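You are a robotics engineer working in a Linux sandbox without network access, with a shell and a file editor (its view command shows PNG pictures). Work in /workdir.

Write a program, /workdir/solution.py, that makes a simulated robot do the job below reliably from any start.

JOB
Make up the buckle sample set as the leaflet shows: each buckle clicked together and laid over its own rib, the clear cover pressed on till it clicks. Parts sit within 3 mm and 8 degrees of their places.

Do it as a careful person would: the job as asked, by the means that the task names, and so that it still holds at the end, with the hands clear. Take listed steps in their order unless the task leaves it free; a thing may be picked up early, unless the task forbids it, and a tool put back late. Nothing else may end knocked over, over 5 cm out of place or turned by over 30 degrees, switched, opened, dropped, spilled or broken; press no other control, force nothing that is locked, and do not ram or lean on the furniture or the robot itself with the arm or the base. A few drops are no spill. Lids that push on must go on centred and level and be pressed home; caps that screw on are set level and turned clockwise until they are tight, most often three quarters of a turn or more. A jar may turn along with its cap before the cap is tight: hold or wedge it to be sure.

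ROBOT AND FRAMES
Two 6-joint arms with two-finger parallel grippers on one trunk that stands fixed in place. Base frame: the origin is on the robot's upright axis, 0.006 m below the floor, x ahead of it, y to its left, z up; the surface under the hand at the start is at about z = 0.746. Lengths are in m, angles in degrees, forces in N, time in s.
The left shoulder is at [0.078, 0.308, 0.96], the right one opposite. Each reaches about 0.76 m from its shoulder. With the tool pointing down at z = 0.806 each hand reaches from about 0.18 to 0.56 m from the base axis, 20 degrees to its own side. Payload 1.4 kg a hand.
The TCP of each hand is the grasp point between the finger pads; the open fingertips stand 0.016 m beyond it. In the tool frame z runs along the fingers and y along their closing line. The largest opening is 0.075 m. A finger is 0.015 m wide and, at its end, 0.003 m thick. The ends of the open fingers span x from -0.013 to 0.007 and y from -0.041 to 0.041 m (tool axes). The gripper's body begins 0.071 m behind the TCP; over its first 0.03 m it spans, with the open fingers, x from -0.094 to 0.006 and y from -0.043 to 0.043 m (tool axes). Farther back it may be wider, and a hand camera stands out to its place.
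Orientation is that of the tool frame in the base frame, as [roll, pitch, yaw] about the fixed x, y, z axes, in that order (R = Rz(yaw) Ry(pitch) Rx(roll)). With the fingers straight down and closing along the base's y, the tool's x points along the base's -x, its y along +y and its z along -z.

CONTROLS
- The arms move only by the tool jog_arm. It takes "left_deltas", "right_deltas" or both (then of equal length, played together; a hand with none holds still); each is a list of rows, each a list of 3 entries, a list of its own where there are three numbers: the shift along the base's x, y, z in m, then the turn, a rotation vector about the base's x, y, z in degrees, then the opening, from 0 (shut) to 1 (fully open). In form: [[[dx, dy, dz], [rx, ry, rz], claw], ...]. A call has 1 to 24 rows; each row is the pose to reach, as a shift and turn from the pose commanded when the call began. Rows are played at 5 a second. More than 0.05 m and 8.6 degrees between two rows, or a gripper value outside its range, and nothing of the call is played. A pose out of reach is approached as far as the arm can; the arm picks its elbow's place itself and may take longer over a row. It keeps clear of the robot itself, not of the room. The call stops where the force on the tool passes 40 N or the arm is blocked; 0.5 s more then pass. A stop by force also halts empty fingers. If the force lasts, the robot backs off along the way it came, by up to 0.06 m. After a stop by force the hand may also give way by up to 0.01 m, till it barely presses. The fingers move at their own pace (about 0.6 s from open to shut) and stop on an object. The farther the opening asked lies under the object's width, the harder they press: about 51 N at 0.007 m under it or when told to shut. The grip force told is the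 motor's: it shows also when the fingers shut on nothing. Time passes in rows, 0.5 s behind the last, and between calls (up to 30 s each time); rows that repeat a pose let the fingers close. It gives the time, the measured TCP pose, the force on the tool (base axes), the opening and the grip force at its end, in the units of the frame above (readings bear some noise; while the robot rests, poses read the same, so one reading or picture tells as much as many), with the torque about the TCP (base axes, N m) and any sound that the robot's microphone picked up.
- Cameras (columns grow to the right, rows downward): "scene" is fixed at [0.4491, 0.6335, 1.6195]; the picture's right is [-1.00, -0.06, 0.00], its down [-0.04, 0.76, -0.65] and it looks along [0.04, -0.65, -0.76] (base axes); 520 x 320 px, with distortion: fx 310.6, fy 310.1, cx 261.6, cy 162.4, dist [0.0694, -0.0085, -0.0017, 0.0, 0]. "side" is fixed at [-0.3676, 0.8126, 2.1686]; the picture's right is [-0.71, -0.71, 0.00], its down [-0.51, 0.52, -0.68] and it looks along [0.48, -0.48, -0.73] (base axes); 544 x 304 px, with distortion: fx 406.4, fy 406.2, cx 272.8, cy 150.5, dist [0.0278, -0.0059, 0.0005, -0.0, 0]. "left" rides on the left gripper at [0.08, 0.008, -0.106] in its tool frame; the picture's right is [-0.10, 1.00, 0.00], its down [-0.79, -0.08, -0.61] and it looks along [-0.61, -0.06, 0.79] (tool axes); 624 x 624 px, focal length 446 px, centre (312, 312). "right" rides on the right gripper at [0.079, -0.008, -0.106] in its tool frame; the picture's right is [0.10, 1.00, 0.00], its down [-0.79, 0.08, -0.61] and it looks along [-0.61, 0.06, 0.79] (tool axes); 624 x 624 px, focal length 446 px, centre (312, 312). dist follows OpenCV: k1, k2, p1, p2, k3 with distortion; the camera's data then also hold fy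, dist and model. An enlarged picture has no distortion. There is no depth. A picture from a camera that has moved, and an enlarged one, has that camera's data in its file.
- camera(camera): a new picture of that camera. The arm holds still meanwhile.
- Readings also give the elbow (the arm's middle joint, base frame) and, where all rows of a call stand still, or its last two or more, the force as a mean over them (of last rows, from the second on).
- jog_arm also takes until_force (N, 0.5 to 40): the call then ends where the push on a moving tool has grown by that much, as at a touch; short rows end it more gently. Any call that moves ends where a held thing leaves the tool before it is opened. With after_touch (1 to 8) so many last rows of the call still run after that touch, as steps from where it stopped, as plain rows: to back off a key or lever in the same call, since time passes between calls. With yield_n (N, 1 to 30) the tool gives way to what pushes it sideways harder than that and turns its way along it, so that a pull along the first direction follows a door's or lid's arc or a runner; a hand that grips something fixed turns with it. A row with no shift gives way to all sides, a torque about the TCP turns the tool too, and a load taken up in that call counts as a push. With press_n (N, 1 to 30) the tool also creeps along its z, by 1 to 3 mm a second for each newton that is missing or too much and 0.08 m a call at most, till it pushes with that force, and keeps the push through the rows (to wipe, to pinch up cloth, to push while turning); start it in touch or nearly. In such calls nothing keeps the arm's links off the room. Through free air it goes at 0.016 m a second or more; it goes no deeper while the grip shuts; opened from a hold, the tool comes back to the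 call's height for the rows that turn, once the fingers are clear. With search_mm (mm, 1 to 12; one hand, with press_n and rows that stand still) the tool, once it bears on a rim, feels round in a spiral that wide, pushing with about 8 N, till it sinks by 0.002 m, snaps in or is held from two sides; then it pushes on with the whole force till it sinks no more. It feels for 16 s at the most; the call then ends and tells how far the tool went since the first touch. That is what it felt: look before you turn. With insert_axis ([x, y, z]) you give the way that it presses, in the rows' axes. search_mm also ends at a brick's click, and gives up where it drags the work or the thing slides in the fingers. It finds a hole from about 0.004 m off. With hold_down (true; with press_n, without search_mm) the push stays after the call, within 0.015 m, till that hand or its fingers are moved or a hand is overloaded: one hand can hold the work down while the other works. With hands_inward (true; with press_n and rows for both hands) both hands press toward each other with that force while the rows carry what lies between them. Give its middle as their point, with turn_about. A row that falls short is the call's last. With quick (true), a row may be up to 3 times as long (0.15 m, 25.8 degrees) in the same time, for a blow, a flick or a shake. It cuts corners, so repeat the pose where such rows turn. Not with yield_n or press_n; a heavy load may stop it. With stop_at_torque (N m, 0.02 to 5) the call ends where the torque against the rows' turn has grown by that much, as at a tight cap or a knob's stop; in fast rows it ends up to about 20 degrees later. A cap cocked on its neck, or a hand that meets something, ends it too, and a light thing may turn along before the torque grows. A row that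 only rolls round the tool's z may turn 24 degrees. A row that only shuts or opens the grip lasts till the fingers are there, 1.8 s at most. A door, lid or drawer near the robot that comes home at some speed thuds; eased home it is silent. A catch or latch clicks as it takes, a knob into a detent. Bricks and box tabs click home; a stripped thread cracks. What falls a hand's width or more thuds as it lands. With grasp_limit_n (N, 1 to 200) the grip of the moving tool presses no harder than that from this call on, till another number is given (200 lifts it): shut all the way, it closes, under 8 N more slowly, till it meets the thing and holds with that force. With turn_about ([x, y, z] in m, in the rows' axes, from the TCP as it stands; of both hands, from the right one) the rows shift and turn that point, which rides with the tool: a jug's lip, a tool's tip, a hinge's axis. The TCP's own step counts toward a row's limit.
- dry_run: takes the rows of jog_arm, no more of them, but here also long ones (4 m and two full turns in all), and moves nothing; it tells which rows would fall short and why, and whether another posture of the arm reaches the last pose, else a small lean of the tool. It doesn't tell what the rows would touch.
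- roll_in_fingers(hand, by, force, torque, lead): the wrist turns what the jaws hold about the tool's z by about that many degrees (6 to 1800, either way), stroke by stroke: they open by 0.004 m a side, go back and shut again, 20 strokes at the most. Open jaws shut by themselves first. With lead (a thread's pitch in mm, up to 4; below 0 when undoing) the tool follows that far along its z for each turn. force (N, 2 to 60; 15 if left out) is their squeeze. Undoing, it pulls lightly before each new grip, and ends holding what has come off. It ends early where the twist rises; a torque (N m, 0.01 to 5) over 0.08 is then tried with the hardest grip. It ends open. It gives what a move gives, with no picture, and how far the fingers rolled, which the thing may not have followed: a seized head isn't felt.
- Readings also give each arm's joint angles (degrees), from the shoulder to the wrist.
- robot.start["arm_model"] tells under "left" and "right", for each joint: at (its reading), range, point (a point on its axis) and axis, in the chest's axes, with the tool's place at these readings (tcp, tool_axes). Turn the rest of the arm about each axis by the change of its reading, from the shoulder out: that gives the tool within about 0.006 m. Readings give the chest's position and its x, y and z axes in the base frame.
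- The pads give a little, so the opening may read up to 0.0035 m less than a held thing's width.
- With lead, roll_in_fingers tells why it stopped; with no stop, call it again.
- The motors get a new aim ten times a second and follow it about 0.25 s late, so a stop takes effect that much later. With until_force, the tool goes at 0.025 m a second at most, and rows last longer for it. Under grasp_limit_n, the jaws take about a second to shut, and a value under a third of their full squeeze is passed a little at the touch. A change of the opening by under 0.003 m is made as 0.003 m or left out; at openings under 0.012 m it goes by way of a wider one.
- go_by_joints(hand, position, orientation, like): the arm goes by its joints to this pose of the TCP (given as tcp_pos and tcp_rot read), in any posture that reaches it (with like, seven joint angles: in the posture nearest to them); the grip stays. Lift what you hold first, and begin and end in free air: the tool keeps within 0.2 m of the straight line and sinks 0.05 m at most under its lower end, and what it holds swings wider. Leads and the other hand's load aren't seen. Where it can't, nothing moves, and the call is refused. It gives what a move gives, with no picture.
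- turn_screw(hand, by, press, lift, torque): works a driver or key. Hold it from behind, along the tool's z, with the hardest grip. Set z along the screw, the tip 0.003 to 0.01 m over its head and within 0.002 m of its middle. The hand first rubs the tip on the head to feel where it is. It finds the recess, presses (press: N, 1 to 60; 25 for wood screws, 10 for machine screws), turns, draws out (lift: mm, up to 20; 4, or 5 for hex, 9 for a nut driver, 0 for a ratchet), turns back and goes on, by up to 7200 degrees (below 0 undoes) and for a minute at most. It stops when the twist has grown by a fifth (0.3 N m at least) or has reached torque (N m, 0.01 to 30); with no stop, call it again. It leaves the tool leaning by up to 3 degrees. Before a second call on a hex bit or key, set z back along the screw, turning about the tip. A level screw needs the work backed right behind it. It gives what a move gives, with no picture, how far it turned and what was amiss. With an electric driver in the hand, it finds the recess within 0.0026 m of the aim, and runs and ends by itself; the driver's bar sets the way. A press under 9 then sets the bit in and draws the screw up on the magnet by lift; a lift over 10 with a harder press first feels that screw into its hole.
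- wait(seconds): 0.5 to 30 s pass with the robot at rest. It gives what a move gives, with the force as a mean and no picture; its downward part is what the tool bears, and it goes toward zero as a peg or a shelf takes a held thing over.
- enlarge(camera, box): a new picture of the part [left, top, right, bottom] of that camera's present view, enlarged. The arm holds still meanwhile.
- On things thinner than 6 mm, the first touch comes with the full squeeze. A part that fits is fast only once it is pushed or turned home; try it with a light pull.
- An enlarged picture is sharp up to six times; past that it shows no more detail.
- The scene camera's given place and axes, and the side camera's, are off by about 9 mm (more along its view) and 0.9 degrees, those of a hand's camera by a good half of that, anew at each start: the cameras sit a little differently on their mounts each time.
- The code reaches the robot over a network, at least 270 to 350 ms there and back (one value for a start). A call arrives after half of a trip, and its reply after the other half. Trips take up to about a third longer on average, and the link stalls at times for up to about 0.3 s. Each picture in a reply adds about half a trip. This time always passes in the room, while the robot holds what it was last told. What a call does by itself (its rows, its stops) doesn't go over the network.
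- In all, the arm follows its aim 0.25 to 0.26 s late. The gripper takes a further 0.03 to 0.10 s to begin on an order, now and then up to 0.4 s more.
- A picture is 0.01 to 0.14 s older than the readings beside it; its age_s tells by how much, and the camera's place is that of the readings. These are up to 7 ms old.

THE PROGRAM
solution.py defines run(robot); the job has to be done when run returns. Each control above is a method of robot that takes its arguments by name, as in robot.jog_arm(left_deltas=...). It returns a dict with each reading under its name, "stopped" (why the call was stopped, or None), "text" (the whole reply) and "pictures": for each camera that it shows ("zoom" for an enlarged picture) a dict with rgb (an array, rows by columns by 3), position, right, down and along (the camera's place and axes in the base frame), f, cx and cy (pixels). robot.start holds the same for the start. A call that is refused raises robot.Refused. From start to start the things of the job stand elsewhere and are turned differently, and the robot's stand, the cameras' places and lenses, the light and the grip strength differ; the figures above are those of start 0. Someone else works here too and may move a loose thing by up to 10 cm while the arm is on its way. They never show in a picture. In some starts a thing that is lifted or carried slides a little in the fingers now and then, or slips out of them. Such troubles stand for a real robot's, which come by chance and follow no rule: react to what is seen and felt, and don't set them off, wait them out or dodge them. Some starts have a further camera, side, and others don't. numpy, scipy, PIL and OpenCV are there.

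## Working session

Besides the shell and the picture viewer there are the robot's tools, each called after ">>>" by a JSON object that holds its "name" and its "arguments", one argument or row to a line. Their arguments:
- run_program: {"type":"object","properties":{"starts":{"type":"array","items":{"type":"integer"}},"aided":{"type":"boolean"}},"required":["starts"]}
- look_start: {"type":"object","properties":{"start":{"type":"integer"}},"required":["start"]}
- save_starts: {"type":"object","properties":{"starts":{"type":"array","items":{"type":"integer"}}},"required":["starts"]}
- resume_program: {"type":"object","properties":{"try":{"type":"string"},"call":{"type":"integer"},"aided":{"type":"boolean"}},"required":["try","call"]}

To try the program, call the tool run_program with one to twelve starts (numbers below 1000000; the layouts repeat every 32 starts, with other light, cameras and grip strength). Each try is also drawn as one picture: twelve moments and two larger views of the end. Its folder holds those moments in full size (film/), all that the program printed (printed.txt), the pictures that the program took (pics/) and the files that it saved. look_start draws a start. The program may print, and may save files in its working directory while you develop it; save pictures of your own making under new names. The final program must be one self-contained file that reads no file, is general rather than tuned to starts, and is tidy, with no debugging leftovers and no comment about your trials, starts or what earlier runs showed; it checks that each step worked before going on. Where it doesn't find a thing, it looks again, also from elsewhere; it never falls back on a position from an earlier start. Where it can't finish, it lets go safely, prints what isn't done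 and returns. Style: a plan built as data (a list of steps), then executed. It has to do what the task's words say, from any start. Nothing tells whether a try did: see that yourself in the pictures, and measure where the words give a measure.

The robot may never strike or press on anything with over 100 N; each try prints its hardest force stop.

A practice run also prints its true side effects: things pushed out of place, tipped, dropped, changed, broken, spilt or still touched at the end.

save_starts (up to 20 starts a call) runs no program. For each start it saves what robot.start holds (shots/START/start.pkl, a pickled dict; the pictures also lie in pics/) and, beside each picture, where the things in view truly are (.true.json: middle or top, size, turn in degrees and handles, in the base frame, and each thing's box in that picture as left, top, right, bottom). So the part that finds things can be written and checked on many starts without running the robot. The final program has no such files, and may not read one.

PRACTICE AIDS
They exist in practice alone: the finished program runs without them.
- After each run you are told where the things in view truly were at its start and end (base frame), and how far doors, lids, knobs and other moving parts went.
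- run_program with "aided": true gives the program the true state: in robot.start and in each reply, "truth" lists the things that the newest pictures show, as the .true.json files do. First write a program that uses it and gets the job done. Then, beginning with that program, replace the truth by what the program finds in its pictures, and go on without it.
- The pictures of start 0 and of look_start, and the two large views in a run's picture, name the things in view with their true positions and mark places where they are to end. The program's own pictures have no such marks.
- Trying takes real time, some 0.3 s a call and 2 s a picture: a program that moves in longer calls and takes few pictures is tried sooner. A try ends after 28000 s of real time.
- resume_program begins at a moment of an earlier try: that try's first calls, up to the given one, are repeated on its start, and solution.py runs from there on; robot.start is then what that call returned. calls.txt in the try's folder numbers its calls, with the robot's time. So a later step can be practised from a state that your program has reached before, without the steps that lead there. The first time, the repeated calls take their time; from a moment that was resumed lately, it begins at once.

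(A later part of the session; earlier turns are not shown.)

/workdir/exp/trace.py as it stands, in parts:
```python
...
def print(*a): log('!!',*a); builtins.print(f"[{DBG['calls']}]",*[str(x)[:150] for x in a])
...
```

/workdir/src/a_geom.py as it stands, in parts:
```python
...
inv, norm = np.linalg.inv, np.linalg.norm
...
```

View /workdir/runs/050_start138/film.png

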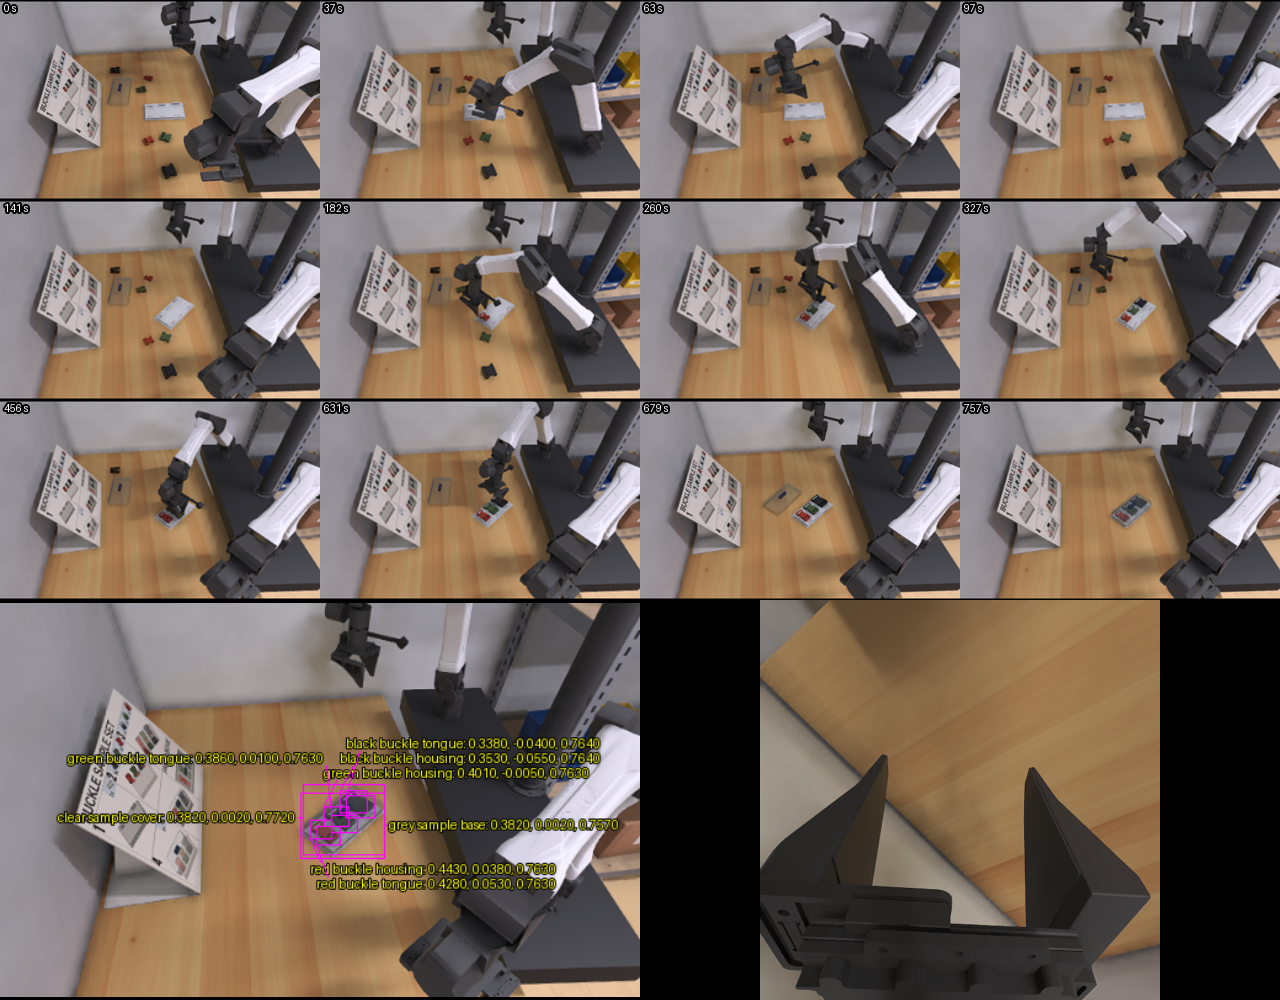

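```bash
cd /workdir && cat runs/050_start130/printed.txt | head; head -5 runs/050_start130/calls.txt | cut -c1-300; grep -c -i "snap\|click" runs/050_*/calls.txt; cat > meas.py <<'E'
import numpy as np
# base, 3 housings, 3 tongues, cover: x y z (mm), turn
D={130:"387 -12 749 -132 445 28 754 -132 406 -18 755 -132 361 -70 756 -132 429 42 754 -132 390 -4 755 -132 345 -56 756 -132 387 -12 764 -132",
131:"381 4 754 -131 438 46 760 -130 400 -1 760 -131 357 -55 761 -130 422 59 760 -130 384 13 760 -131 341 -41 761 -130 381 4 769 49",
132:"360 -8 743 -138 422 26 748 -138 379 -15 749 -138 329 -63 750 -138 408 42 748 -138 365 1 749 -138 315 -47 750 -138 360 -8 758 42",
133:"385 -18 748 -134 445 20 754 -134 404 -25 754 -134 358 -76 755 -135 430 35 754 -134 389 -10 754 -134 343 -61 755 -135 385 -18 763 -134",
134:"379 -12 750 -140 443 20 755 -140 397 -20 756 -140 347 -67 757 -139 429 37 755 -140 384 -4 756 -140 333 -51 757 -139 379 -12 765 40",
135:"382 -14 743 -134 442 24 748 -133 401 -20 749 -135 354 -72 750 -134 426 39 748 -133 385 -5 749 -135 339 -57 750 -134 382 -14 758 -135",
136:"369 -5 744 -132 427 35 749 -132 388 -11 750 -132 344 -64 751 -131 411 49 749 -132 373 4 750 -132 328 -50 751 -131 369 -5 759 48",
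137:"378 -5 755 -139 441 28 761 -139 396 -12 761 -139 347 -60 762 -139 427 44 761 -139 382 4 761 -139 333 -44 762 -139 378 -5 770 41",
138:"382 2 757 -136 443 38 763 -136 401 -5 763 -136 353 -55 764 -136 428 53 763 -136 386 10 763 -136 338 -40 764 -136 382 2 772 -136",
139:"381 -9 748 -132 439 31 753 -132 400 -15 754 -133 356 -68 755 -132 423 46 753 -132 384 0 754 -133 340 -54 755 -132 381 -9 763 -132",
140:"375 -5 757 -137 436 30 763 -137 393 -12 763 -137 345 -61 764 -137 422 46 763 -137 379 4 763 -137 330 -45 764 -137 375 -5 773 43",
141:"370 -4 747 -135 430 33 752 -135 389 -11 753 -135 342 -62 754 -135 414 48 752 -135 373 4 753 -135 326 -47 754 -135 370 -4 762 45"}
A=[]
for k,v in D.items():
    a=np.array(v.split(),float).reshape(8,4); t=np.radians(a[0,3]); d=a[1:]-a[0]
    R=np.array([[np.cos(t),np.sin(t)],[-np.sin(t),np.cos(t)]])
    d[:,:2]=d[:,:2]@R.T; d[:,3]=(d[:,3]+90)%180-90; A.append(d)
A=np.array(A); np.set_printoptions(precision=1,suppress=True)
print(A.mean(0)); print(abs(A-A.mean(0)).max(0)); print(np.linalg.norm(A[:,0:3,:2]-A[:,3:6,:2],axis=2).T)
E
python3 meas.py; sed -n 1,60p src/c_shapes.py
```

```text
lay the black housing over its rib: stopped in row 7 (left hand): the held thing left the tool; the commanded pose is now the measured one
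The set is made up.
1 2.1 s jog_arm
2 3.2 s go_by_joints
3 6.7 s jog_arm
4 8.8 s jog_arm
5 9.9 s go_by_joints
runs/050_start130/calls.txt:0
runs/050_start131/calls.txt:0
runs/050_start132/calls.txt:0
runs/050_start133/calls.txt:0
runs/050_start134/calls.txt:0
runs/050_start135/calls.txt:0
runs/050_start136/calls.txt:0
runs/050_start137/calls.txt:0
runs/050_start138/calls.txt:0
runs/050_start139/calls.txt:0
runs/050_start140/calls.txt:0
runs/050_start141/calls.txt:0
[[-68.9  16.3   5.4   0.2]
 [ -8.6  17.9   6.   -0.2]
 [ 60.3  20.7   7.    0.2]
 [-68.8  -5.1   5.4   0.2]
 [ -8.7  -3.4   6.   -0.2]
 [ 60.5  -0.7   7.    0.2]
 [  0.    0.   15.1  -0.1]]
[[0.7 0.9 0.6 0.8]
 [0.8 0.8 0.  0.8]
 [0.9 1.2 0.  1.2]
 [1.  0.6 0.6 0.8]
 [1.  0.8 0.  0.8]
 [1.1 1.1 0.  1.2]
 [0.  0.  0.9 0.9]]
[[21.3 20.6 21.3 21.2 22.  21.9 21.3 21.3 21.2 21.9 21.3 21.9]
 [21.3 21.3 21.3 21.2 20.6 21.9 21.2 21.3 21.2 21.9 21.3 21.9]
 [21.3 21.3 21.3 21.2 21.3 21.2 21.3 21.3 21.2 21.3 21.9 21.9]]
# ---------------------------------------------------------------- the things

class Buckle:
    """Sizes of one buckle; housing and tongue share their origin, the middle of the mouth."""

    FRAME = 25.7                                    # length of the tongue's frame

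    def __init__(self, colour, strap, height, length, rib_x, tone, *hue):
        self.colour, self.strap, self.height, self.length = colour, strap, height, length
        self.tone, self.hue, self.width, self.prongs = tone, hue, strap + 9, length - 15.4
        self.seat = shift(rib_x, -4.08, DECK)       # its place on the base
        self.shut_span = length + 5.9               # from the tongue's window to the housing's end
        self.slot_y, self.rib_height = length - 8, height - 2
        half, y = strap / 2 - 0.35, self.seat[1, 3] + self.slot_y
        self.rib = rect(rib_x - half, rib_x + half, y - 2.37, y + 2.37)


FLANGE, DECK = 3.73, 11.6                           # heights of the base's two steps
ROOF, KNOB = 32.4, 46.6                             # heights of the cover and of its knob
BUCKLES = [Buckle("red", 25, 12, 40, -69.1, (-0.3, 1, 0), (-3, 3, 0)),
           Buckle("green", 32, 13, 44, -8.6, (1, -0.3, 0), (3.5, -4, 0.5)),
           Buckle("black", 40, 15, 49, 60.45, (0.5, 0.5, -0.1), (1.5, 1.5, -2), 115)]


def housing_shape(b):
    shape, e, L, H = Shape(1.2, *b.hue), b.width / 2, b.length, b.height + 0.2
    near, far, waist, slant = (L - 16.4) / 3, L - 14.9, e - 6, L / 12
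    side = [(e, 0), (e, near), (waist + 0.7, near + slant - 0.5), (waist, near + slant + 1.5),
            (waist, far - slant - 2.7), (waist + 0.9, far - slant - 0.5), (e, far), (e, L)]
    shape.rim(side + mirrored(side), H, 1, b.tone, 1.0)
    foot = [(e - 3.5, 0)] + side                    # the mouth's thin lip is left out
    shape.rim(foot + mirrored(foot), 0, -1, b.tone, 1.0, closed=False)
    shape.posts(rect(-e, e, 0, L), 0, H, b.tone, 1.0)
    shape.rim(rect(3.9 - e, e - 3.9, L - 11.25, L - 4.75)[::-1], H, 1, b.tone, 0.3, inner=1)
    halves = (side[:3], [(waist, near), (waist, far)], side[5:7] + [(e, L - 11.25)],
              [(e, L - 4.75), (e, L)])
    shape.solids = [prism(half + mirrored(half), 0, H) for half in halves]
    shape.solids += [prism(rect(s * (e - 3.9), s * e, far, L), 0, H) for s in (1, -1)]
    return shape


def tongue_shape(b):
    shape, e, L, H, low = Shape(1.2, *b.hue), b.width / 2, b.prongs, b.height - 0.1, 2.65
    frame, barb = rect(-e, e, -b.FRAME, 0), 0.38 * L
    shape.box(frame, 0, H, b.tone, 0.7)
    shape.rim(rect(4 - e, e - 4, 4.9 - b.FRAME, -6.7)[::-1], H, 1, b.tone, 0.5, inner=1)
    prong = [(e - 3.35, 0), (e - 3.35, barb), (e - 0.95, barb), (e - 1.35, 0.615 * L),
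             (e - 5.15, L - 0.7), (e - 7.45, L - 1), (e - 6.2, barb), (e - 6.2, 0)]
    guide = [(2.4, 0), (2.4, L - 4.05), (1, L)]
    guide += mirrored(guide)
    for line in (prong, mirrored(prong), guide):
        shape.rim(line, H - low, 1, b.tone, 0.2, closed=False)
        shape.rim(line, low, -1, b.tone, 0.2, closed=False)
    stem = rect(e - 6.2, e - 3.35, -1, barb + 1)
    pieces = guide, prong[2:7], mirrored(prong[2:7]), stem, mirrored(stem)
    shape.solids = [prism(frame, 0, H)] + [prism(piece, low, H - low) for piece in pieces]
    return shape


def base_shape():
```

```bash
cd /workdir && cat src/h_job.py
```

```text
# ---------------------------------------------------------------- the job

class Job:
    """The steps that make up the set, and the checks that tell whether they are done."""

    def __init__(self, robot):
        self.bench = Bench(robot)
        self.eyes = Eyes(robot, self.bench)
        self.hands = Hands(self.bench, self.eyes)
        self.upset = False
        self.jammed, self.clicked, self.inspected = set(), set(), set()

    def across(self, X, y, z, arms=None):
        """The arm and the pose that best close the fingers along a buckle at X, round its y."""
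        choices = [(arm, hold(0, y, z, yaw, 7)) for arm in arms or self.bench.arms for yaw in (0, 180)]
        return max(choices, key=lambda c: min(leeway(c[0].hand, X @ c[1]), 20) - 10 * c[0].parked)

    def suits(self, X, spare):
        """Whether the arms can do all their work on a base at X, with that much to spare."""
        bench = self.bench
        return bench.on_table(bench.base, X) and all(
            bench.admits(bench.arms[0], X @ b.seat @ hold(0, b.slot_y, 3, 90, 0), OPEN, [], spare)
            and self.suits_tongue(X, b, spare) for b in BUCKLES)

    def suits_tongue(self, X, b, spare):
        """Whether the right hand comes down on a tongue's seat from the side, clear of the housing."""
        T = X @ b.seat @ hold(0, -b.prongs - 16, 3, 90, 0)
        ahead = np.degrees(np.arcsin(heading("right", T[:3, 3])[:3, 0] @ X[:3, 1]))
        return ahead < 16 - spare and self.bench.admits(self.bench.arms[1], T, OPEN, [], max(spare, 10))

    def base_is_ready(self):
        bench, base = self.bench, self.bench.base
        if any(map(bench.is_seated, bench.housings.values())):
            return all(self.suits_tongue(base.pose, b, 0) or self.gap(b) < np.inf for b in BUCKLES)
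        return self.suits(base.pose, 8) and not bench.in_the_way(base, base.pose, 15)

    def draw_base(self):
        """Clears a place where both arms can work on the base, and sets it down there."""
        bench, base = self.bench, self.bench.base
        steps = itertools.product(range(-40, 121, 10), range(-200, 201, 10), range(-30, 31, 5))
        poses = (shift(365 + x, y, bench.z) @ rz(yaw - 130) for x, y, yaw in sorted(steps, key=norm))
        goal = min(itertools.islice((X for X in poses if self.suits(X, 14)), 60),
                   key=lambda X: len(bench.in_the_way(base, X, 25)), default=None)
        if goal is None:
            raise Trouble("there is no room to work in")
        bench.site.put(goal)
        for thing in bench.in_the_way(base, goal, 25):
            self.hands.move_aside(thing)
        bench.site.found = False
        handles = sorted(filter(bench.is_seated, bench.housings.values()), key=lambda t: abs(t.seat[0, 3]))
        if bench.in_the_way(base, goal, 20):
            raise Trouble("the place for the base is not free")
        if handles:
            self.hands.tow(handles[0], goal)
        else:
            arm = self.hands.fetch(base, goal)
            self.hands.set_down(base, goal)
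            self.eyes.locate(arm, base)

    def watch(self, arm):
        view = arm.look()
        self.eyes.check_base(view)
        self.eyes.check_load(view, arm)

    def lay(self, thing, lip, gate, hover, within):
        """Lowers a thing into its seat, and tells which arm holds it there.

        Coming down from `hover`, it has to be in line at the height `gate`, or it stays on the `lip`.
        """
        bench, host = self.bench, thing.host
        arm = self.hands.fetch(thing, bench.seat(thing))
        seat = max((thing.seat @ rz(yaw) for yaw in range(0, 360, thing.period)),
                   key=lambda X: leeway(arm.hand, host.pose @ X @ inv(thing.place)))

        def at(height):
            return host.pose @ seat @ shift(z=height)

        bench.go(arm, arm.over(at(gate) @ inv(thing.place), hover - gate + 3))
        error = np.eye(4)
        for doubt in (1.2, 4, 2, 6):
            for _ in range(5):
                self.watch(arm)
                if leeway(arm.hand, at(0) @ inv(thing.place)) < 1:
                    raise Trouble(f"the {thing.name} has to be taken anew to reach its seat")
                if arm.inch(error @ at(gate), thing.place, within, hover - gate) == 0:
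                    break
            for depth in (1, 3, 5):
                arm.dip(at(-depth), thing.place)
                self.watch(arm)
                height = apply(inv(at(0)) @ thing.pose, thing.underside)[:, 2].min()
                if not 1.2 < height < lip - 3:
                    break
            error = self.depth_error(arm, at(0 if height < lip - 3 else lip), doubt)
            if height < lip - 3 and (np.abs(offset(error @ at(0), thing.pose)[:2]) < 2.2).all():
                return arm
            arm.dip(at(max(hover + 2, height + 8)), thing.place)
        raise Trouble(f"the {thing.name} does not go into its seat")

    def depth_error(self, arm, rest, doubt):
        """How far off, up to `doubt`, the camera sees a held thing, given that it rests at this height."""
        thing = self.bench.load(arm)
        point = apply(thing.pose, [0, thing.grips[0].y, 0])
        sight = point - (arm.pose @ arm.mount)[:3, 3]
        return shift(*sight / sight[2] * np.clip(apply(inv(rest), point)[2], -doubt, doubt))

    def leave(self, arm, thing):
        self.hands.let_go(thing)
        self.eyes.locate(arm, thing)

    def lay_housing(self, b):
        housing, lip = self.bench.housings[b], b.rib_height
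        self.leave(self.lay(housing, lip, lip, lip + 7, (0.5, 0.5, 1, 1.2, 1.2, 0.8)), housing)

    def tips(self, b):
        """Shift and turn of a tongue's tips from the mouth of its housing."""
        return offset(self.bench.housings[b].pose, self.bench.tongues[b].pose @ shift(y=b.prongs))

    def swing(self, arm, b, depth):
        """By the first joint alone, brings the tips of a held tongue that deep into the housing."""
        angle = (depth - self.tips(b)[1]) / jacobian(arm.hand, arm.joints, self.bench.tongues[b].place)[1, 0]
        arm.follow(np.linspace(arm.joints, arm.joints + angle * SWIVEL, 8)[1:])
        self.eyes.check_base(arm.look())

    def entered(self, thing):
        """The buckle, if any, whose tongue this is, with its tips at or in the housing."""
        for b in (b for b in BUCKLES if self.bench.tongues[b] is thing):
            x, y, z, *_, yaw = self.tips(b)
            if abs(x) < 15 and -5 < y < b.length and z < 7 and abs(yaw) < 30:
                return b

    def strays(self):
        """The tongues and the cover, where they lie on the base otherwise than they should."""
        bench = self.bench
        loose = [bench.cover] * (bench.cover not in self.clicked)
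        loose += [tongue for b, tongue in bench.tongues.items() if self.gap(b) == np.inf]
        return [thing for thing in loose if thing.carrier is bench.base]

    def clear_base(self):
        """Takes a stray thing off the base; a tongue is first drawn out of its housing."""
        thing = self.strays()[0]
        b = self.entered(thing)
        self.jammed.discard(thing)
        if b:
            arm = self.hands.fetch(thing, thing.pose)
            self.swing(arm, b, -9)
            return self.leave(arm, thing) if self.tips(b)[1] > 0 else self.hands.put_aside(thing)
        if not self.hands.move_aside(thing):
            self.hands.free(thing)

    def lay_tongue(self, b):
        """Sets a tongue before its housing and swings its tips in."""
        tongue = self.bench.tongues[b]
        arm = self.lay(tongue, b.height - 2.5, 0, b.height + 4, (0.8, 1.2, 1, 1, 0.8, 1.2))
        for depth in (12, 12, -7):
            self.swing(arm, b, depth)
            if self.tips(b)[1] > 4:
                return self.leave(arm, tongue)
        raise Trouble(f"the {tongue.name} does not enter its housing")

    def gap(self, b):
        """How far a tongue still has to slide into its housing; endless if it is not lined up."""
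        tongue = self.bench.tongues[b]
        if b in self.clicked:
            return 0
        if tongue in self.jammed or tongue.carrier is not self.bench.base or not tongue.found:
            return np.inf
        x, y, z, *angles = self.tips(b)
        slack = 2.5 if y > 4 else 1                 # once inside, the housing guides it
        lined_up = -6 < y < b.prongs + 5 and max(abs(x) / 2.5, abs(z) / 3, norm(angles) / 9) < slack
        return b.prongs - y if lined_up and abs(angles[2]) < 8 else np.inf

    def push_tongue(self, b):
        """Slides a tongue into its housing with the back of a finger, by opening the hand."""
        bench, tongue = self.bench, self.bench.tongues[b]
        arm, G = self.across(level(tongue.pose), -b.FRAME - 9, b.height / 2 + 0.5)
        arm.opening = OPEN
        bench.go(arm, arm.over(level(tongue.pose) @ shift(y=45) @ G, 35))
        self.eyes.locate(arm, tongue.host, tongue)
        if self.gap(b) == np.inf:
            raise Trouble(f"the {tongue.name} is not lined up")
        gap = self.gap(b)
        stroke = min(gap + 2, OPEN / 2)
        arm.opening, T = 0, level(tongue.pose) @ G
        for _ in range(5):
            arm.slide(arm.over(T, 22))
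            arm.land(T, 20)
            if arm.pose[2, 3] > T[2, 3] - 2:        # any lower, the finger would push the deck
                break
        arm.grip(2 * stroke, rows=12)
        tongue.put(tongue.pose @ shift(y=stroke - 4), bench.base)
        self.hover_to_click(b)
        if self.gap(b) > max(gap - 4, 9):
            self.jammed.add(tongue)

    def hover_to_click(self, b):
        bench, housing, tongue = self.bench, self.bench.housings[b], self.bench.tongues[b]
        arm, G = self.across(level(housing.pose), (b.length - 10) / 2, b.height - 6)
        arm.opening = OPEN
        bench.go(arm, arm.over(level(housing.pose) @ shift(y=-8) @ G, 30))
        self.eyes.locate(arm, housing, tongue)
        return arm

    def click(self, b):
        """Squeezes a buckle shut, one finger in the tongue's window and one behind the housing."""
        arm, housing = self.hover_to_click(b), self.bench.housings[b]
        if self.gap(b) > 9:
            raise Trouble(f"the {b.colour} tongue is not far enough in")
        near, far = -self.gap(b) - 11.5, b.length + 5
        X = level(housing.pose) @ rx(-2)            # the finger behind the housing has room to go deeper
        T = X @ self.across(X, (near + far) / 2, b.height - 5.3, [arm])[1]
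        arm.opening = min(far - near, OPEN)
        arm.slide(arm.over(T, 14))
        arm.land(T, 12, touch=True)
        arm.clicked = False
        arm.grip(0)
        if arm.clicked or abs(arm.width - b.shut_span) < 0.5:
            self.clicked.add(b)
            self.bench.tongues[b].put(housing.pose @ shift(y=-0.5), housing)
        arm.grip(arm.width + 10)
        arm.slide(arm.over(arm.pose, 25), 8)
        if b not in self.clicked:
            raise Trouble(f"the {b.colour} buckle did not click")

    def inspect(self):
        """Sees how the housings lie on their ribs, from where the cover will be set on."""
        bench, arm, housings = self.bench, self.bench.arms[1], self.bench.housings.values()
        arm.opening = OPEN
        bench.go(arm, arm.over(level(bench.base.pose) @ hold(0, 20, KNOB, 90, 0), 40))
        self.eyes.locate(arm, *housings)
        if all(map(bench.is_seated, housings)):
            self.inspected = {*housings, *self.clicked}

    def press_cover(self):
        """Lowers the cover round the deck and presses it down, harder each time, till it clicks."""
        cover = self.bench.cover
        lip = DECK - cover.seat[2, 3]
        arm = self.lay(cover, lip, lip, 29, (0.9, 0.6, 1, 1.2, 0.8, 0.4))
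        arm.clicked = False
        for force in (14, 21, 26, 30, 30):
            if not arm.clicked:
                arm.press(force)
        arm.press(1)
        if not arm.clicked:
            raise Trouble("the cover did not click")
        self.clicked.add(cover)
        self.hands.let_go(cover)

    def recover(self):
        """After a mishap, lays down whatever a hand still holds and lifts the hands clear."""
        bench = self.bench
        for arm in bench.arms:
            thing = bench.load(arm)
            if thing:
                arm.grip(0)
            if thing and self.entered(thing):       # lifting it would lift the housing too
                self.hands.let_go(thing)
            elif thing and not arm.is_empty:
                self.hands.put_aside(thing)
            elif not arm.parked:
                if thing:
                    thing.put(thing.at((*thing.spot[:2], bench.z), yaw_of(thing.pose)))
                    thing.found = False
                arm.grip(arm.width + 12)
                arm.slide(shift(z=30) @ arm.pose)
        if bench.cover not in self.clicked:
            self.inspected.clear()
        self.upset = False


Step = namedtuple("Step", "title action is_done")
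MOST_STEPS, MOST_FAILURES = 150, 6


def make_plan(job):
    bench, eyes, things = job.bench, job.eyes, job.bench.things
    plan = [
        Step("let go safely", job.recover, lambda: not job.upset),
        Step("find the base", partial(eyes.survey, [bench.base]), lambda: bench.base.found),
        Step("calibrate the arms", eyes.calibrate, lambda: eyes.calibrated),
        Step("map the table", eyes.map_table, lambda: len(bench.edges) > 0),
        Step("find the parts", partial(eyes.survey, things), lambda: all(t.found for t in things)),
        Step("clear the base", job.clear_base, lambda: not job.strays()),
        Step("draw the base near", job.draw_base, job.base_is_ready)]
    for b in BUCKLES:
        plan.append(Step(f"lay the {b.colour} housing over its rib", partial(job.lay_housing, b),
                         partial(bench.is_seated, bench.housings[b])))
    plan.append(Step("check the housings", job.inspect, lambda: len(job.inspected) > 0))
    for b in BUCKLES:
        tongue = bench.tongues[b].name
        plan += [
            Step(f"line up the {tongue}", partial(job.lay_tongue, b), lambda b=b: job.gap(b) < np.inf),
            Step(f"push the {tongue} in", partial(job.push_tongue, b), lambda b=b: job.gap(b) < 9),
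            Step(f"click the {b.colour} buckle shut", partial(job.click, b), lambda b=b: b in job.clicked)]
    return plan + [
        Step("check the buckles", job.inspect, lambda: job.inspected >= set(BUCKLES)),
        Step("press the cover on", job.press_cover, lambda: bench.cover in job.clicked),
        Step("take the hands away", bench.withdraw, lambda: all(arm.parked for arm in bench.arms))]


def execute(plan, job, errors):
    """Carries out the first step that is not done, over and over, till none is left or one keeps failing."""
    failures = Counter()
    for _ in range(MOST_STEPS):
        step = next((step for step in plan if not step.is_done()), None)
        if step is None or failures[step.title] >= MOST_FAILURES:
            return
        try:
            step.action()
        except errors as trouble:
            print(f"{step.title}: {trouble}")
            job.upset = True
        failures[step.title] += not step.is_done()


def run(robot):
    job, errors = Job(robot), (Trouble, robot.Refused)
    plan = make_plan(job)
    execute(plan, job, errors)
    execute([plan[0], plan[-1]], job, errors)
    undone = [step.title for step in plan if not step.is_done()]
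    print("Not done: " + "; ".join(undone) if undone else "The set is made up.")
```

>>> {"name": "run_program", "arguments": {
  "starts": [142,143,144,145,146,147,148,149,150,151]
}}

```text
start 142: the program ran to its end; ended at 864 s after 353 calls; force stops 0; side effects: none; picture: runs/051_start142/film.png
truly, at the start (base frame, m): grey sample base middle [0.456, -0.085, 0.756], turned -129.0 degrees; red buckle housing middle [0.542, 0.062, 0.749], turned -107.0 degrees; green buckle housing middle [0.655, 0.057, 0.75], turned -96.0 degrees; black buckle housing middle [0.451, 0.105, 0.751], turned -105.0 degrees; red buckle tongue middle [0.411, -0.393, 0.749], turned -103.0 degrees; green buckle tongue middle [0.445, -0.313, 0.75], turned -79.0 degrees; black buckle tongue middle [0.543, -0.462, 0.751], turned -51.0 degrees; clear sample cover middle [0.631, -0.252, 0.767], turned -92.0 degrees
truly, at the end (base frame, m): grey sample base middle [0.388, -0.012, 0.756], turned -139.0 degrees; red buckle housing middle [0.45, 0.022, 0.761], turned -139.0 degrees; green buckle housing middle [0.406, -0.019, 0.762], turned -139.0 degrees; black buckle housing middle [0.356, -0.067, 0.763], turned -138.0 degrees; red buckle tongue middle [0.436, 0.037, 0.761], turned -139.0 degrees; green buckle tongue middle [0.392, -0.003, 0.762], turned -139.0 degrees; black buckle tongue middle [0.342, -0.051, 0.763], turned -138.0 degrees; clear sample cover middle [0.388, -0.012, 0.771], turned -139.0 degrees
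The set is made up.

start 143: the program ran to its end; ended at 903 s after 338 calls; force stops 0; side effects: none; picture: runs/051_start143/film.png
truly, at the start (base frame, m): grey sample base middle [0.431, -0.115, 0.744], turned 140.0 degrees; red buckle housing middle [0.483, 0.027, 0.738], turned -59.0 degrees; green buckle housing middle [0.575, 0.145, 0.738], turned -87.0 degrees; black buckle housing middle [0.461, 0.104, 0.739], turned -101.0 degrees; red buckle tongue middle [0.611, -0.338, 0.738], turned -77.0 degrees; green buckle tongue middle [0.532, -0.318, 0.738], turned -90.0 degrees; black buckle tongue middle [0.569, -0.503, 0.739], turned -58.0 degrees; clear sample cover middle [0.654, -0.145, 0.755], turned -99.0 degrees
truly, at the end (base frame, m): grey sample base middle [0.367, -0.029, 0.744], turned -140.0 degrees; red buckle housing middle [0.43, 0.003, 0.75], turned -140.0 degrees; green buckle housing middle [0.385, -0.037, 0.75], turned -140.0 degrees; black buckle housing middle [0.334, -0.084, 0.752], turned -140.0 degrees; red buckle tongue middle [0.417, 0.019, 0.75], turned -140.0 degrees; green buckle tongue middle [0.372, -0.021, 0.75], turned -140.0 degrees; black buckle tongue middle [0.321, -0.068, 0.752], turned -140.0 degrees; clear sample cover middle [0.367, -0.029, 0.76], turned 40.0 degrees
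line up the black tongue: the black tongue does not go into its seat
The set is made up.

start 144: the program ran to its end; ended at 738 s after 290 calls; force stops 0; side effects: none; picture: runs/051_start144/film.png
truly, at the start (base frame, m): grey sample base middle [0.414, -0.1, 0.758], turned 41.0 degrees; red buckle housing middle [0.465, 0.06, 0.751], turned -110.0 degrees; green buckle housing middle [0.548, 0.149, 0.752], turned -91.0 degrees; black buckle housing middle [0.606, 0.229, 0.753], turned -52.0 degrees; red buckle tongue middle [0.605, -0.356, 0.751], turned -65.0 degrees; green buckle tongue middle [0.489, -0.287, 0.752], turned -122.0 degrees; black buckle tongue middle [0.582, -0.441, 0.753], turned -88.0 degrees; clear sample cover middle [0.613, -0.063, 0.769], turned -87.0 degrees
truly, at the end (base frame, m): grey sample base middle [0.372, -0.026, 0.758], turned -138.0 degrees; red buckle housing middle [0.433, 0.008, 0.763], turned -138.0 degrees; green buckle housing middle [0.39, -0.034, 0.764], turned -138.0 degrees; black buckle housing middle [0.341, -0.082, 0.765], turned -138.0 degrees; red buckle tongue middle [0.419, 0.024, 0.763], turned -138.0 degrees; green buckle tongue middle [0.376, -0.018, 0.764], turned -138.0 degrees; black buckle tongue middle [0.326, -0.066, 0.765], turned -138.0 degrees; clear sample cover middle [0.372, -0.026, 0.773], turned -138.0 degrees
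The set is made up.

start 145: the program ran to its end; ended at 834 s after 329 calls; force stops 0; side effects: none; picture: runs/051_start145/film.png
truly, at the start (base frame, m): grey sample base middle [0.507, -0.064, 0.752], turned 2.0 degrees; red buckle housing middle [0.563, 0.077, 0.746], turned -110.0 degrees; green buckle housing middle [0.449, 0.126, 0.746], turned -126.0 degrees; black buckle housing middle [0.568, 0.219, 0.747], turned -72.0 degrees; red buckle tongue middle [0.431, -0.293, 0.746], turned -73.0 degrees; green buckle tongue middle [0.64, -0.302, 0.746], turned -65.0 degrees; black buckle tongue middle [0.541, -0.51, 0.747], turned -85.0 degrees; clear sample cover middle [0.698, -0.113, 0.763], turned -95.0 degrees
truly, at the end (base frame, m): grey sample base middle [0.38, -0.003, 0.752], turned -132.0 degrees; red buckle housing middle [0.439, 0.038, 0.758], turned -132.0 degrees; green buckle housing middle [0.399, -0.008, 0.758], turned -132.0 degrees; black buckle housing middle [0.356, -0.062, 0.759], turned -132.0 degrees; red buckle tongue middle [0.423, 0.052, 0.758], turned -132.0 degrees; green buckle tongue middle [0.384, 0.006, 0.758], turned -132.0 degrees; black buckle tongue middle [0.34, -0.048, 0.759], turned -132.0 degrees; clear sample cover middle [0.38, -0.003, 0.767], turned -132.0 degrees
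draw the base near: stopped in row 6 (right hand): the held thing left the tool; the commanded pose is now the measured one
The set is made up.

start 146: the program ran to its end; ended at 732 s after 289 calls; force stops 0; side effects: none; picture: runs/051_start146/film.png
truly, at the start (base frame, m): grey sample base middle [0.413, -0.16, 0.749], turned -16.0 degrees; red buckle housing middle [0.483, 0.085, 0.743], turned -77.0 degrees; green buckle housing middle [0.37, 0.136, 0.743], turned -134.0 degrees; black buckle housing middle [0.569, 0.129, 0.744], turned -114.0 degrees; red buckle tongue middle [0.391, -0.287, 0.743], turned -136.0 degrees; green buckle tongue middle [0.52, -0.316, 0.743], turned -96.0 degrees; black buckle tongue middle [0.533, -0.461, 0.744], turned -60.0 degrees; clear sample cover middle [0.632, -0.107, 0.76], turned -91.0 degrees
truly, at the end (base frame, m): grey sample base middle [0.378, -0.028, 0.749], turned -141.0 degrees; red buckle housing middle [0.441, 0.003, 0.755], turned -141.0 degrees; green buckle housing middle [0.395, -0.036, 0.755], turned -141.0 degrees; black buckle housing middle [0.343, -0.082, 0.756], turned -141.0 degrees; red buckle tongue middle [0.428, 0.02, 0.755], turned -141.0 degrees; green buckle tongue middle [0.382, -0.02, 0.755], turned -141.0 degrees; black buckle tongue middle [0.33, -0.065, 0.756], turned -141.0 degrees; clear sample cover middle [0.378, -0.028, 0.764], turned -141.0 degrees
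The set is made up.

start 147: the program ran to its end; ended at 820 s after 322 calls; force stops 0; side effects: none; picture: runs/051_start147/film.png
truly, at the start (base frame, m): grey sample base middle [0.486, -0.174, 0.756], turned -32.0 degrees; red buckle housing middle [0.59, -0.057, 0.749], turned -84.0 degrees; green buckle housing middle [0.453, 0.12, 0.75], turned -70.0 degrees; black buckle housing middle [0.656, 0.228, 0.751], turned -110.0 degrees; red buckle tongue middle [0.462, -0.416, 0.749], turned -116.0 degrees; green buckle tongue middle [0.499, -0.334, 0.75], turned -121.0 degrees; black buckle tongue middle [0.512, -0.547, 0.751], turned -80.0 degrees; clear sample cover middle [0.672, -0.164, 0.767], turned -97.0 degrees
truly, at the end (base frame, m): grey sample base middle [0.363, -0.011, 0.756], turned -139.0 degrees; red buckle housing middle [0.426, 0.022, 0.761], turned -140.0 degrees; green buckle housing middle [0.382, -0.019, 0.762], turned -140.0 degrees; black buckle housing middle [0.331, -0.066, 0.763], turned -139.0 degrees; red buckle tongue middle [0.413, 0.039, 0.761], turned -140.0 degrees; green buckle tongue middle [0.368, -0.002, 0.762], turned -140.0 degrees; black buckle tongue middle [0.317, -0.05, 0.763], turned -139.0 degrees; clear sample cover middle [0.363, -0.011, 0.771], turned 41.0 degrees
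lay the green housing over its rib: stopped in row 6 (left hand): the held thing left the tool; the commanded pose is now the measured one
The set is made up.

start 148: the program ran to its end; ended at 791 s after 307 calls; force stops 0; side effects: none; picture: runs/051_start148/film.png
truly, at the start (base frame, m): grey sample base middle [0.436, -0.116, 0.748], turned 71.0 degrees; red buckle housing middle [0.503, 0.054, 0.742], turned -114.0 degrees; green buckle housing middle [0.579, 0.035, 0.742], turned -93.0 degrees; black buckle housing middle [0.644, 0.206, 0.743], turned -58.0 degrees; red buckle tongue middle [0.467, -0.398, 0.742], turned -79.0 degrees; green buckle tongue middle [0.446, -0.304, 0.742], turned -84.0 degrees; black buckle tongue middle [0.541, -0.494, 0.743], turned -45.0 degrees; clear sample cover middle [0.596, -0.278, 0.759], turned -92.0 degrees
truly, at the end (base frame, m): grey sample base middle [0.344, -0.017, 0.748], turned -133.0 degrees; red buckle housing middle [0.403, 0.023, 0.754], turned -133.0 degrees; green buckle housing middle [0.363, -0.023, 0.754], turned -134.0 degrees; black buckle housing middle [0.318, -0.075, 0.756], turned -133.0 degrees; red buckle tongue middle [0.388, 0.037, 0.754], turned -133.0 degrees; green buckle tongue middle [0.348, -0.008, 0.754], turned -134.0 degrees; black buckle tongue middle [0.302, -0.06, 0.756], turned -133.0 degrees; clear sample cover middle [0.344, -0.017, 0.764], turned -133.0 degrees
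The set is made up.

start 149: the program ran to its end; ended at 868 s after 353 calls; force stops 0; side effects: none; picture: runs/051_start149/film.png
truly, at the start (base frame, m): grey sample base middle [0.422, -0.083, 0.748], turned 144.0 degrees; red buckle housing middle [0.611, -0.019, 0.741], turned -81.0 degrees; green buckle housing middle [0.58, 0.152, 0.742], turned -81.0 degrees; black buckle housing middle [0.535, 0.235, 0.743], turned -101.0 degrees; red buckle tongue middle [0.565, -0.406, 0.741], turned -115.0 degrees; green buckle tongue middle [0.47, -0.289, 0.742], turned -122.0 degrees; black buckle tongue middle [0.539, -0.475, 0.743], turned -88.0 degrees; clear sample cover middle [0.616, -0.244, 0.759], turned 89.0 degrees
truly, at the end (base frame, m): grey sample base middle [0.377, -0.007, 0.748], turned -134.0 degrees; red buckle housing middle [0.436, 0.032, 0.753], turned -134.0 degrees; green buckle housing middle [0.396, -0.013, 0.754], turned -134.0 degrees; black buckle housing middle [0.35, -0.065, 0.755], turned -133.0 degrees; red buckle tongue middle [0.421, 0.046, 0.753], turned -134.0 degrees; green buckle tongue middle [0.38, 0.002, 0.754], turned -134.0 degrees; black buckle tongue middle [0.334, -0.05, 0.755], turned -133.0 degrees; clear sample cover middle [0.377, -0.007, 0.763], turned 46.0 degrees
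draw the base near: stopped in row 6 (right hand): the held thing left the tool; the commanded pose is now the measured one
draw the base near: stopped in row 22 (right hand): the held thing left the tool; the commanded pose is now the measured one
The set is made up.

start 150: the program ran to its end; ended at 746 s after 292 calls; force stops 0; side effects: none; picture: runs/051_start150/film.png
truly, at the start (base frame, m): grey sample base middle [0.43, -0.159, 0.76], turned -4.0 degrees; red buckle housing middle [0.522, 0.005, 0.754], turned -76.0 degrees; green buckle housing middle [0.51, 0.2, 0.754], turned -113.0 degrees; black buckle housing middle [0.472, 0.299, 0.755], turned -87.0 degrees; red buckle tongue middle [0.458, -0.367, 0.754], turned -103.0 degrees; green buckle tongue middle [0.407, -0.274, 0.754], turned -81.0 degrees; black buckle tongue middle [0.595, -0.35, 0.755], turned -64.0 degrees; clear sample cover middle [0.623, -0.083, 0.771], turned -86.0 degrees
truly, at the end (base frame, m): grey sample base middle [0.375, -0.01, 0.76], turned -140.0 degrees; red buckle housing middle [0.438, 0.022, 0.766], turned -140.0 degrees; green buckle housing middle [0.393, -0.018, 0.766], turned -140.0 degrees; black buckle housing middle [0.342, -0.065, 0.767], turned -140.0 degrees; red buckle tongue middle [0.424, 0.039, 0.766], turned -140.0 degrees; green buckle tongue middle [0.379, -0.002, 0.766], turned -140.0 degrees; black buckle tongue middle [0.328, -0.048, 0.767], turned -140.0 degrees; clear sample cover middle [0.375, -0.01, 0.775], turned 40.0 degrees
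The set is made up.

start 151: the program ran to its end; ended at 844 s after 341 calls; force stops 0; side effects: none; picture: runs/051_start151/film.png
truly, at the start (base frame, m): grey sample base middle [0.343, -0.132, 0.751], turned -105.0 degrees; red buckle housing middle [0.571, -0.05, 0.744], turned -80.0 degrees; green buckle housing middle [0.474, -0.095, 0.745], turned -113.0 degrees; black buckle housing middle [0.565, 0.114, 0.746], turned -96.0 degrees; red buckle tongue middle [0.387, -0.532, 0.744], turned -82.0 degrees; green buckle tongue middle [0.655, -0.402, 0.745], turned -123.0 degrees; black buckle tongue middle [0.415, -0.639, 0.746], turned -70.0 degrees; clear sample cover middle [0.684, -0.131, 0.762], turned 74.0 degrees
truly, at the end (base frame, m): grey sample base middle [0.382, -0.015, 0.751], turned -135.0 degrees; red buckle housing middle [0.443, 0.022, 0.756], turned -134.0 degrees; green buckle housing middle [0.401, -0.022, 0.757], turned -135.0 degrees; black buckle housing middle [0.353, -0.072, 0.758], turned -135.0 degrees; red buckle tongue middle [0.427, 0.037, 0.756], turned -134.0 degrees; green buckle tongue middle [0.386, -0.007, 0.757], turned -135.0 degrees; black buckle tongue middle [0.338, -0.057, 0.758], turned -135.0 degrees; clear sample cover middle [0.382, -0.015, 0.766], turned 45.0 degrees
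draw the base near: stopped in row 10 (right hand): the held thing left the tool; the commanded pose is now the measured one
line up the red tongue: stopped in row 7 (right hand): the held thing left the tool; the commanded pose is now the measured one
The set is made up.
```

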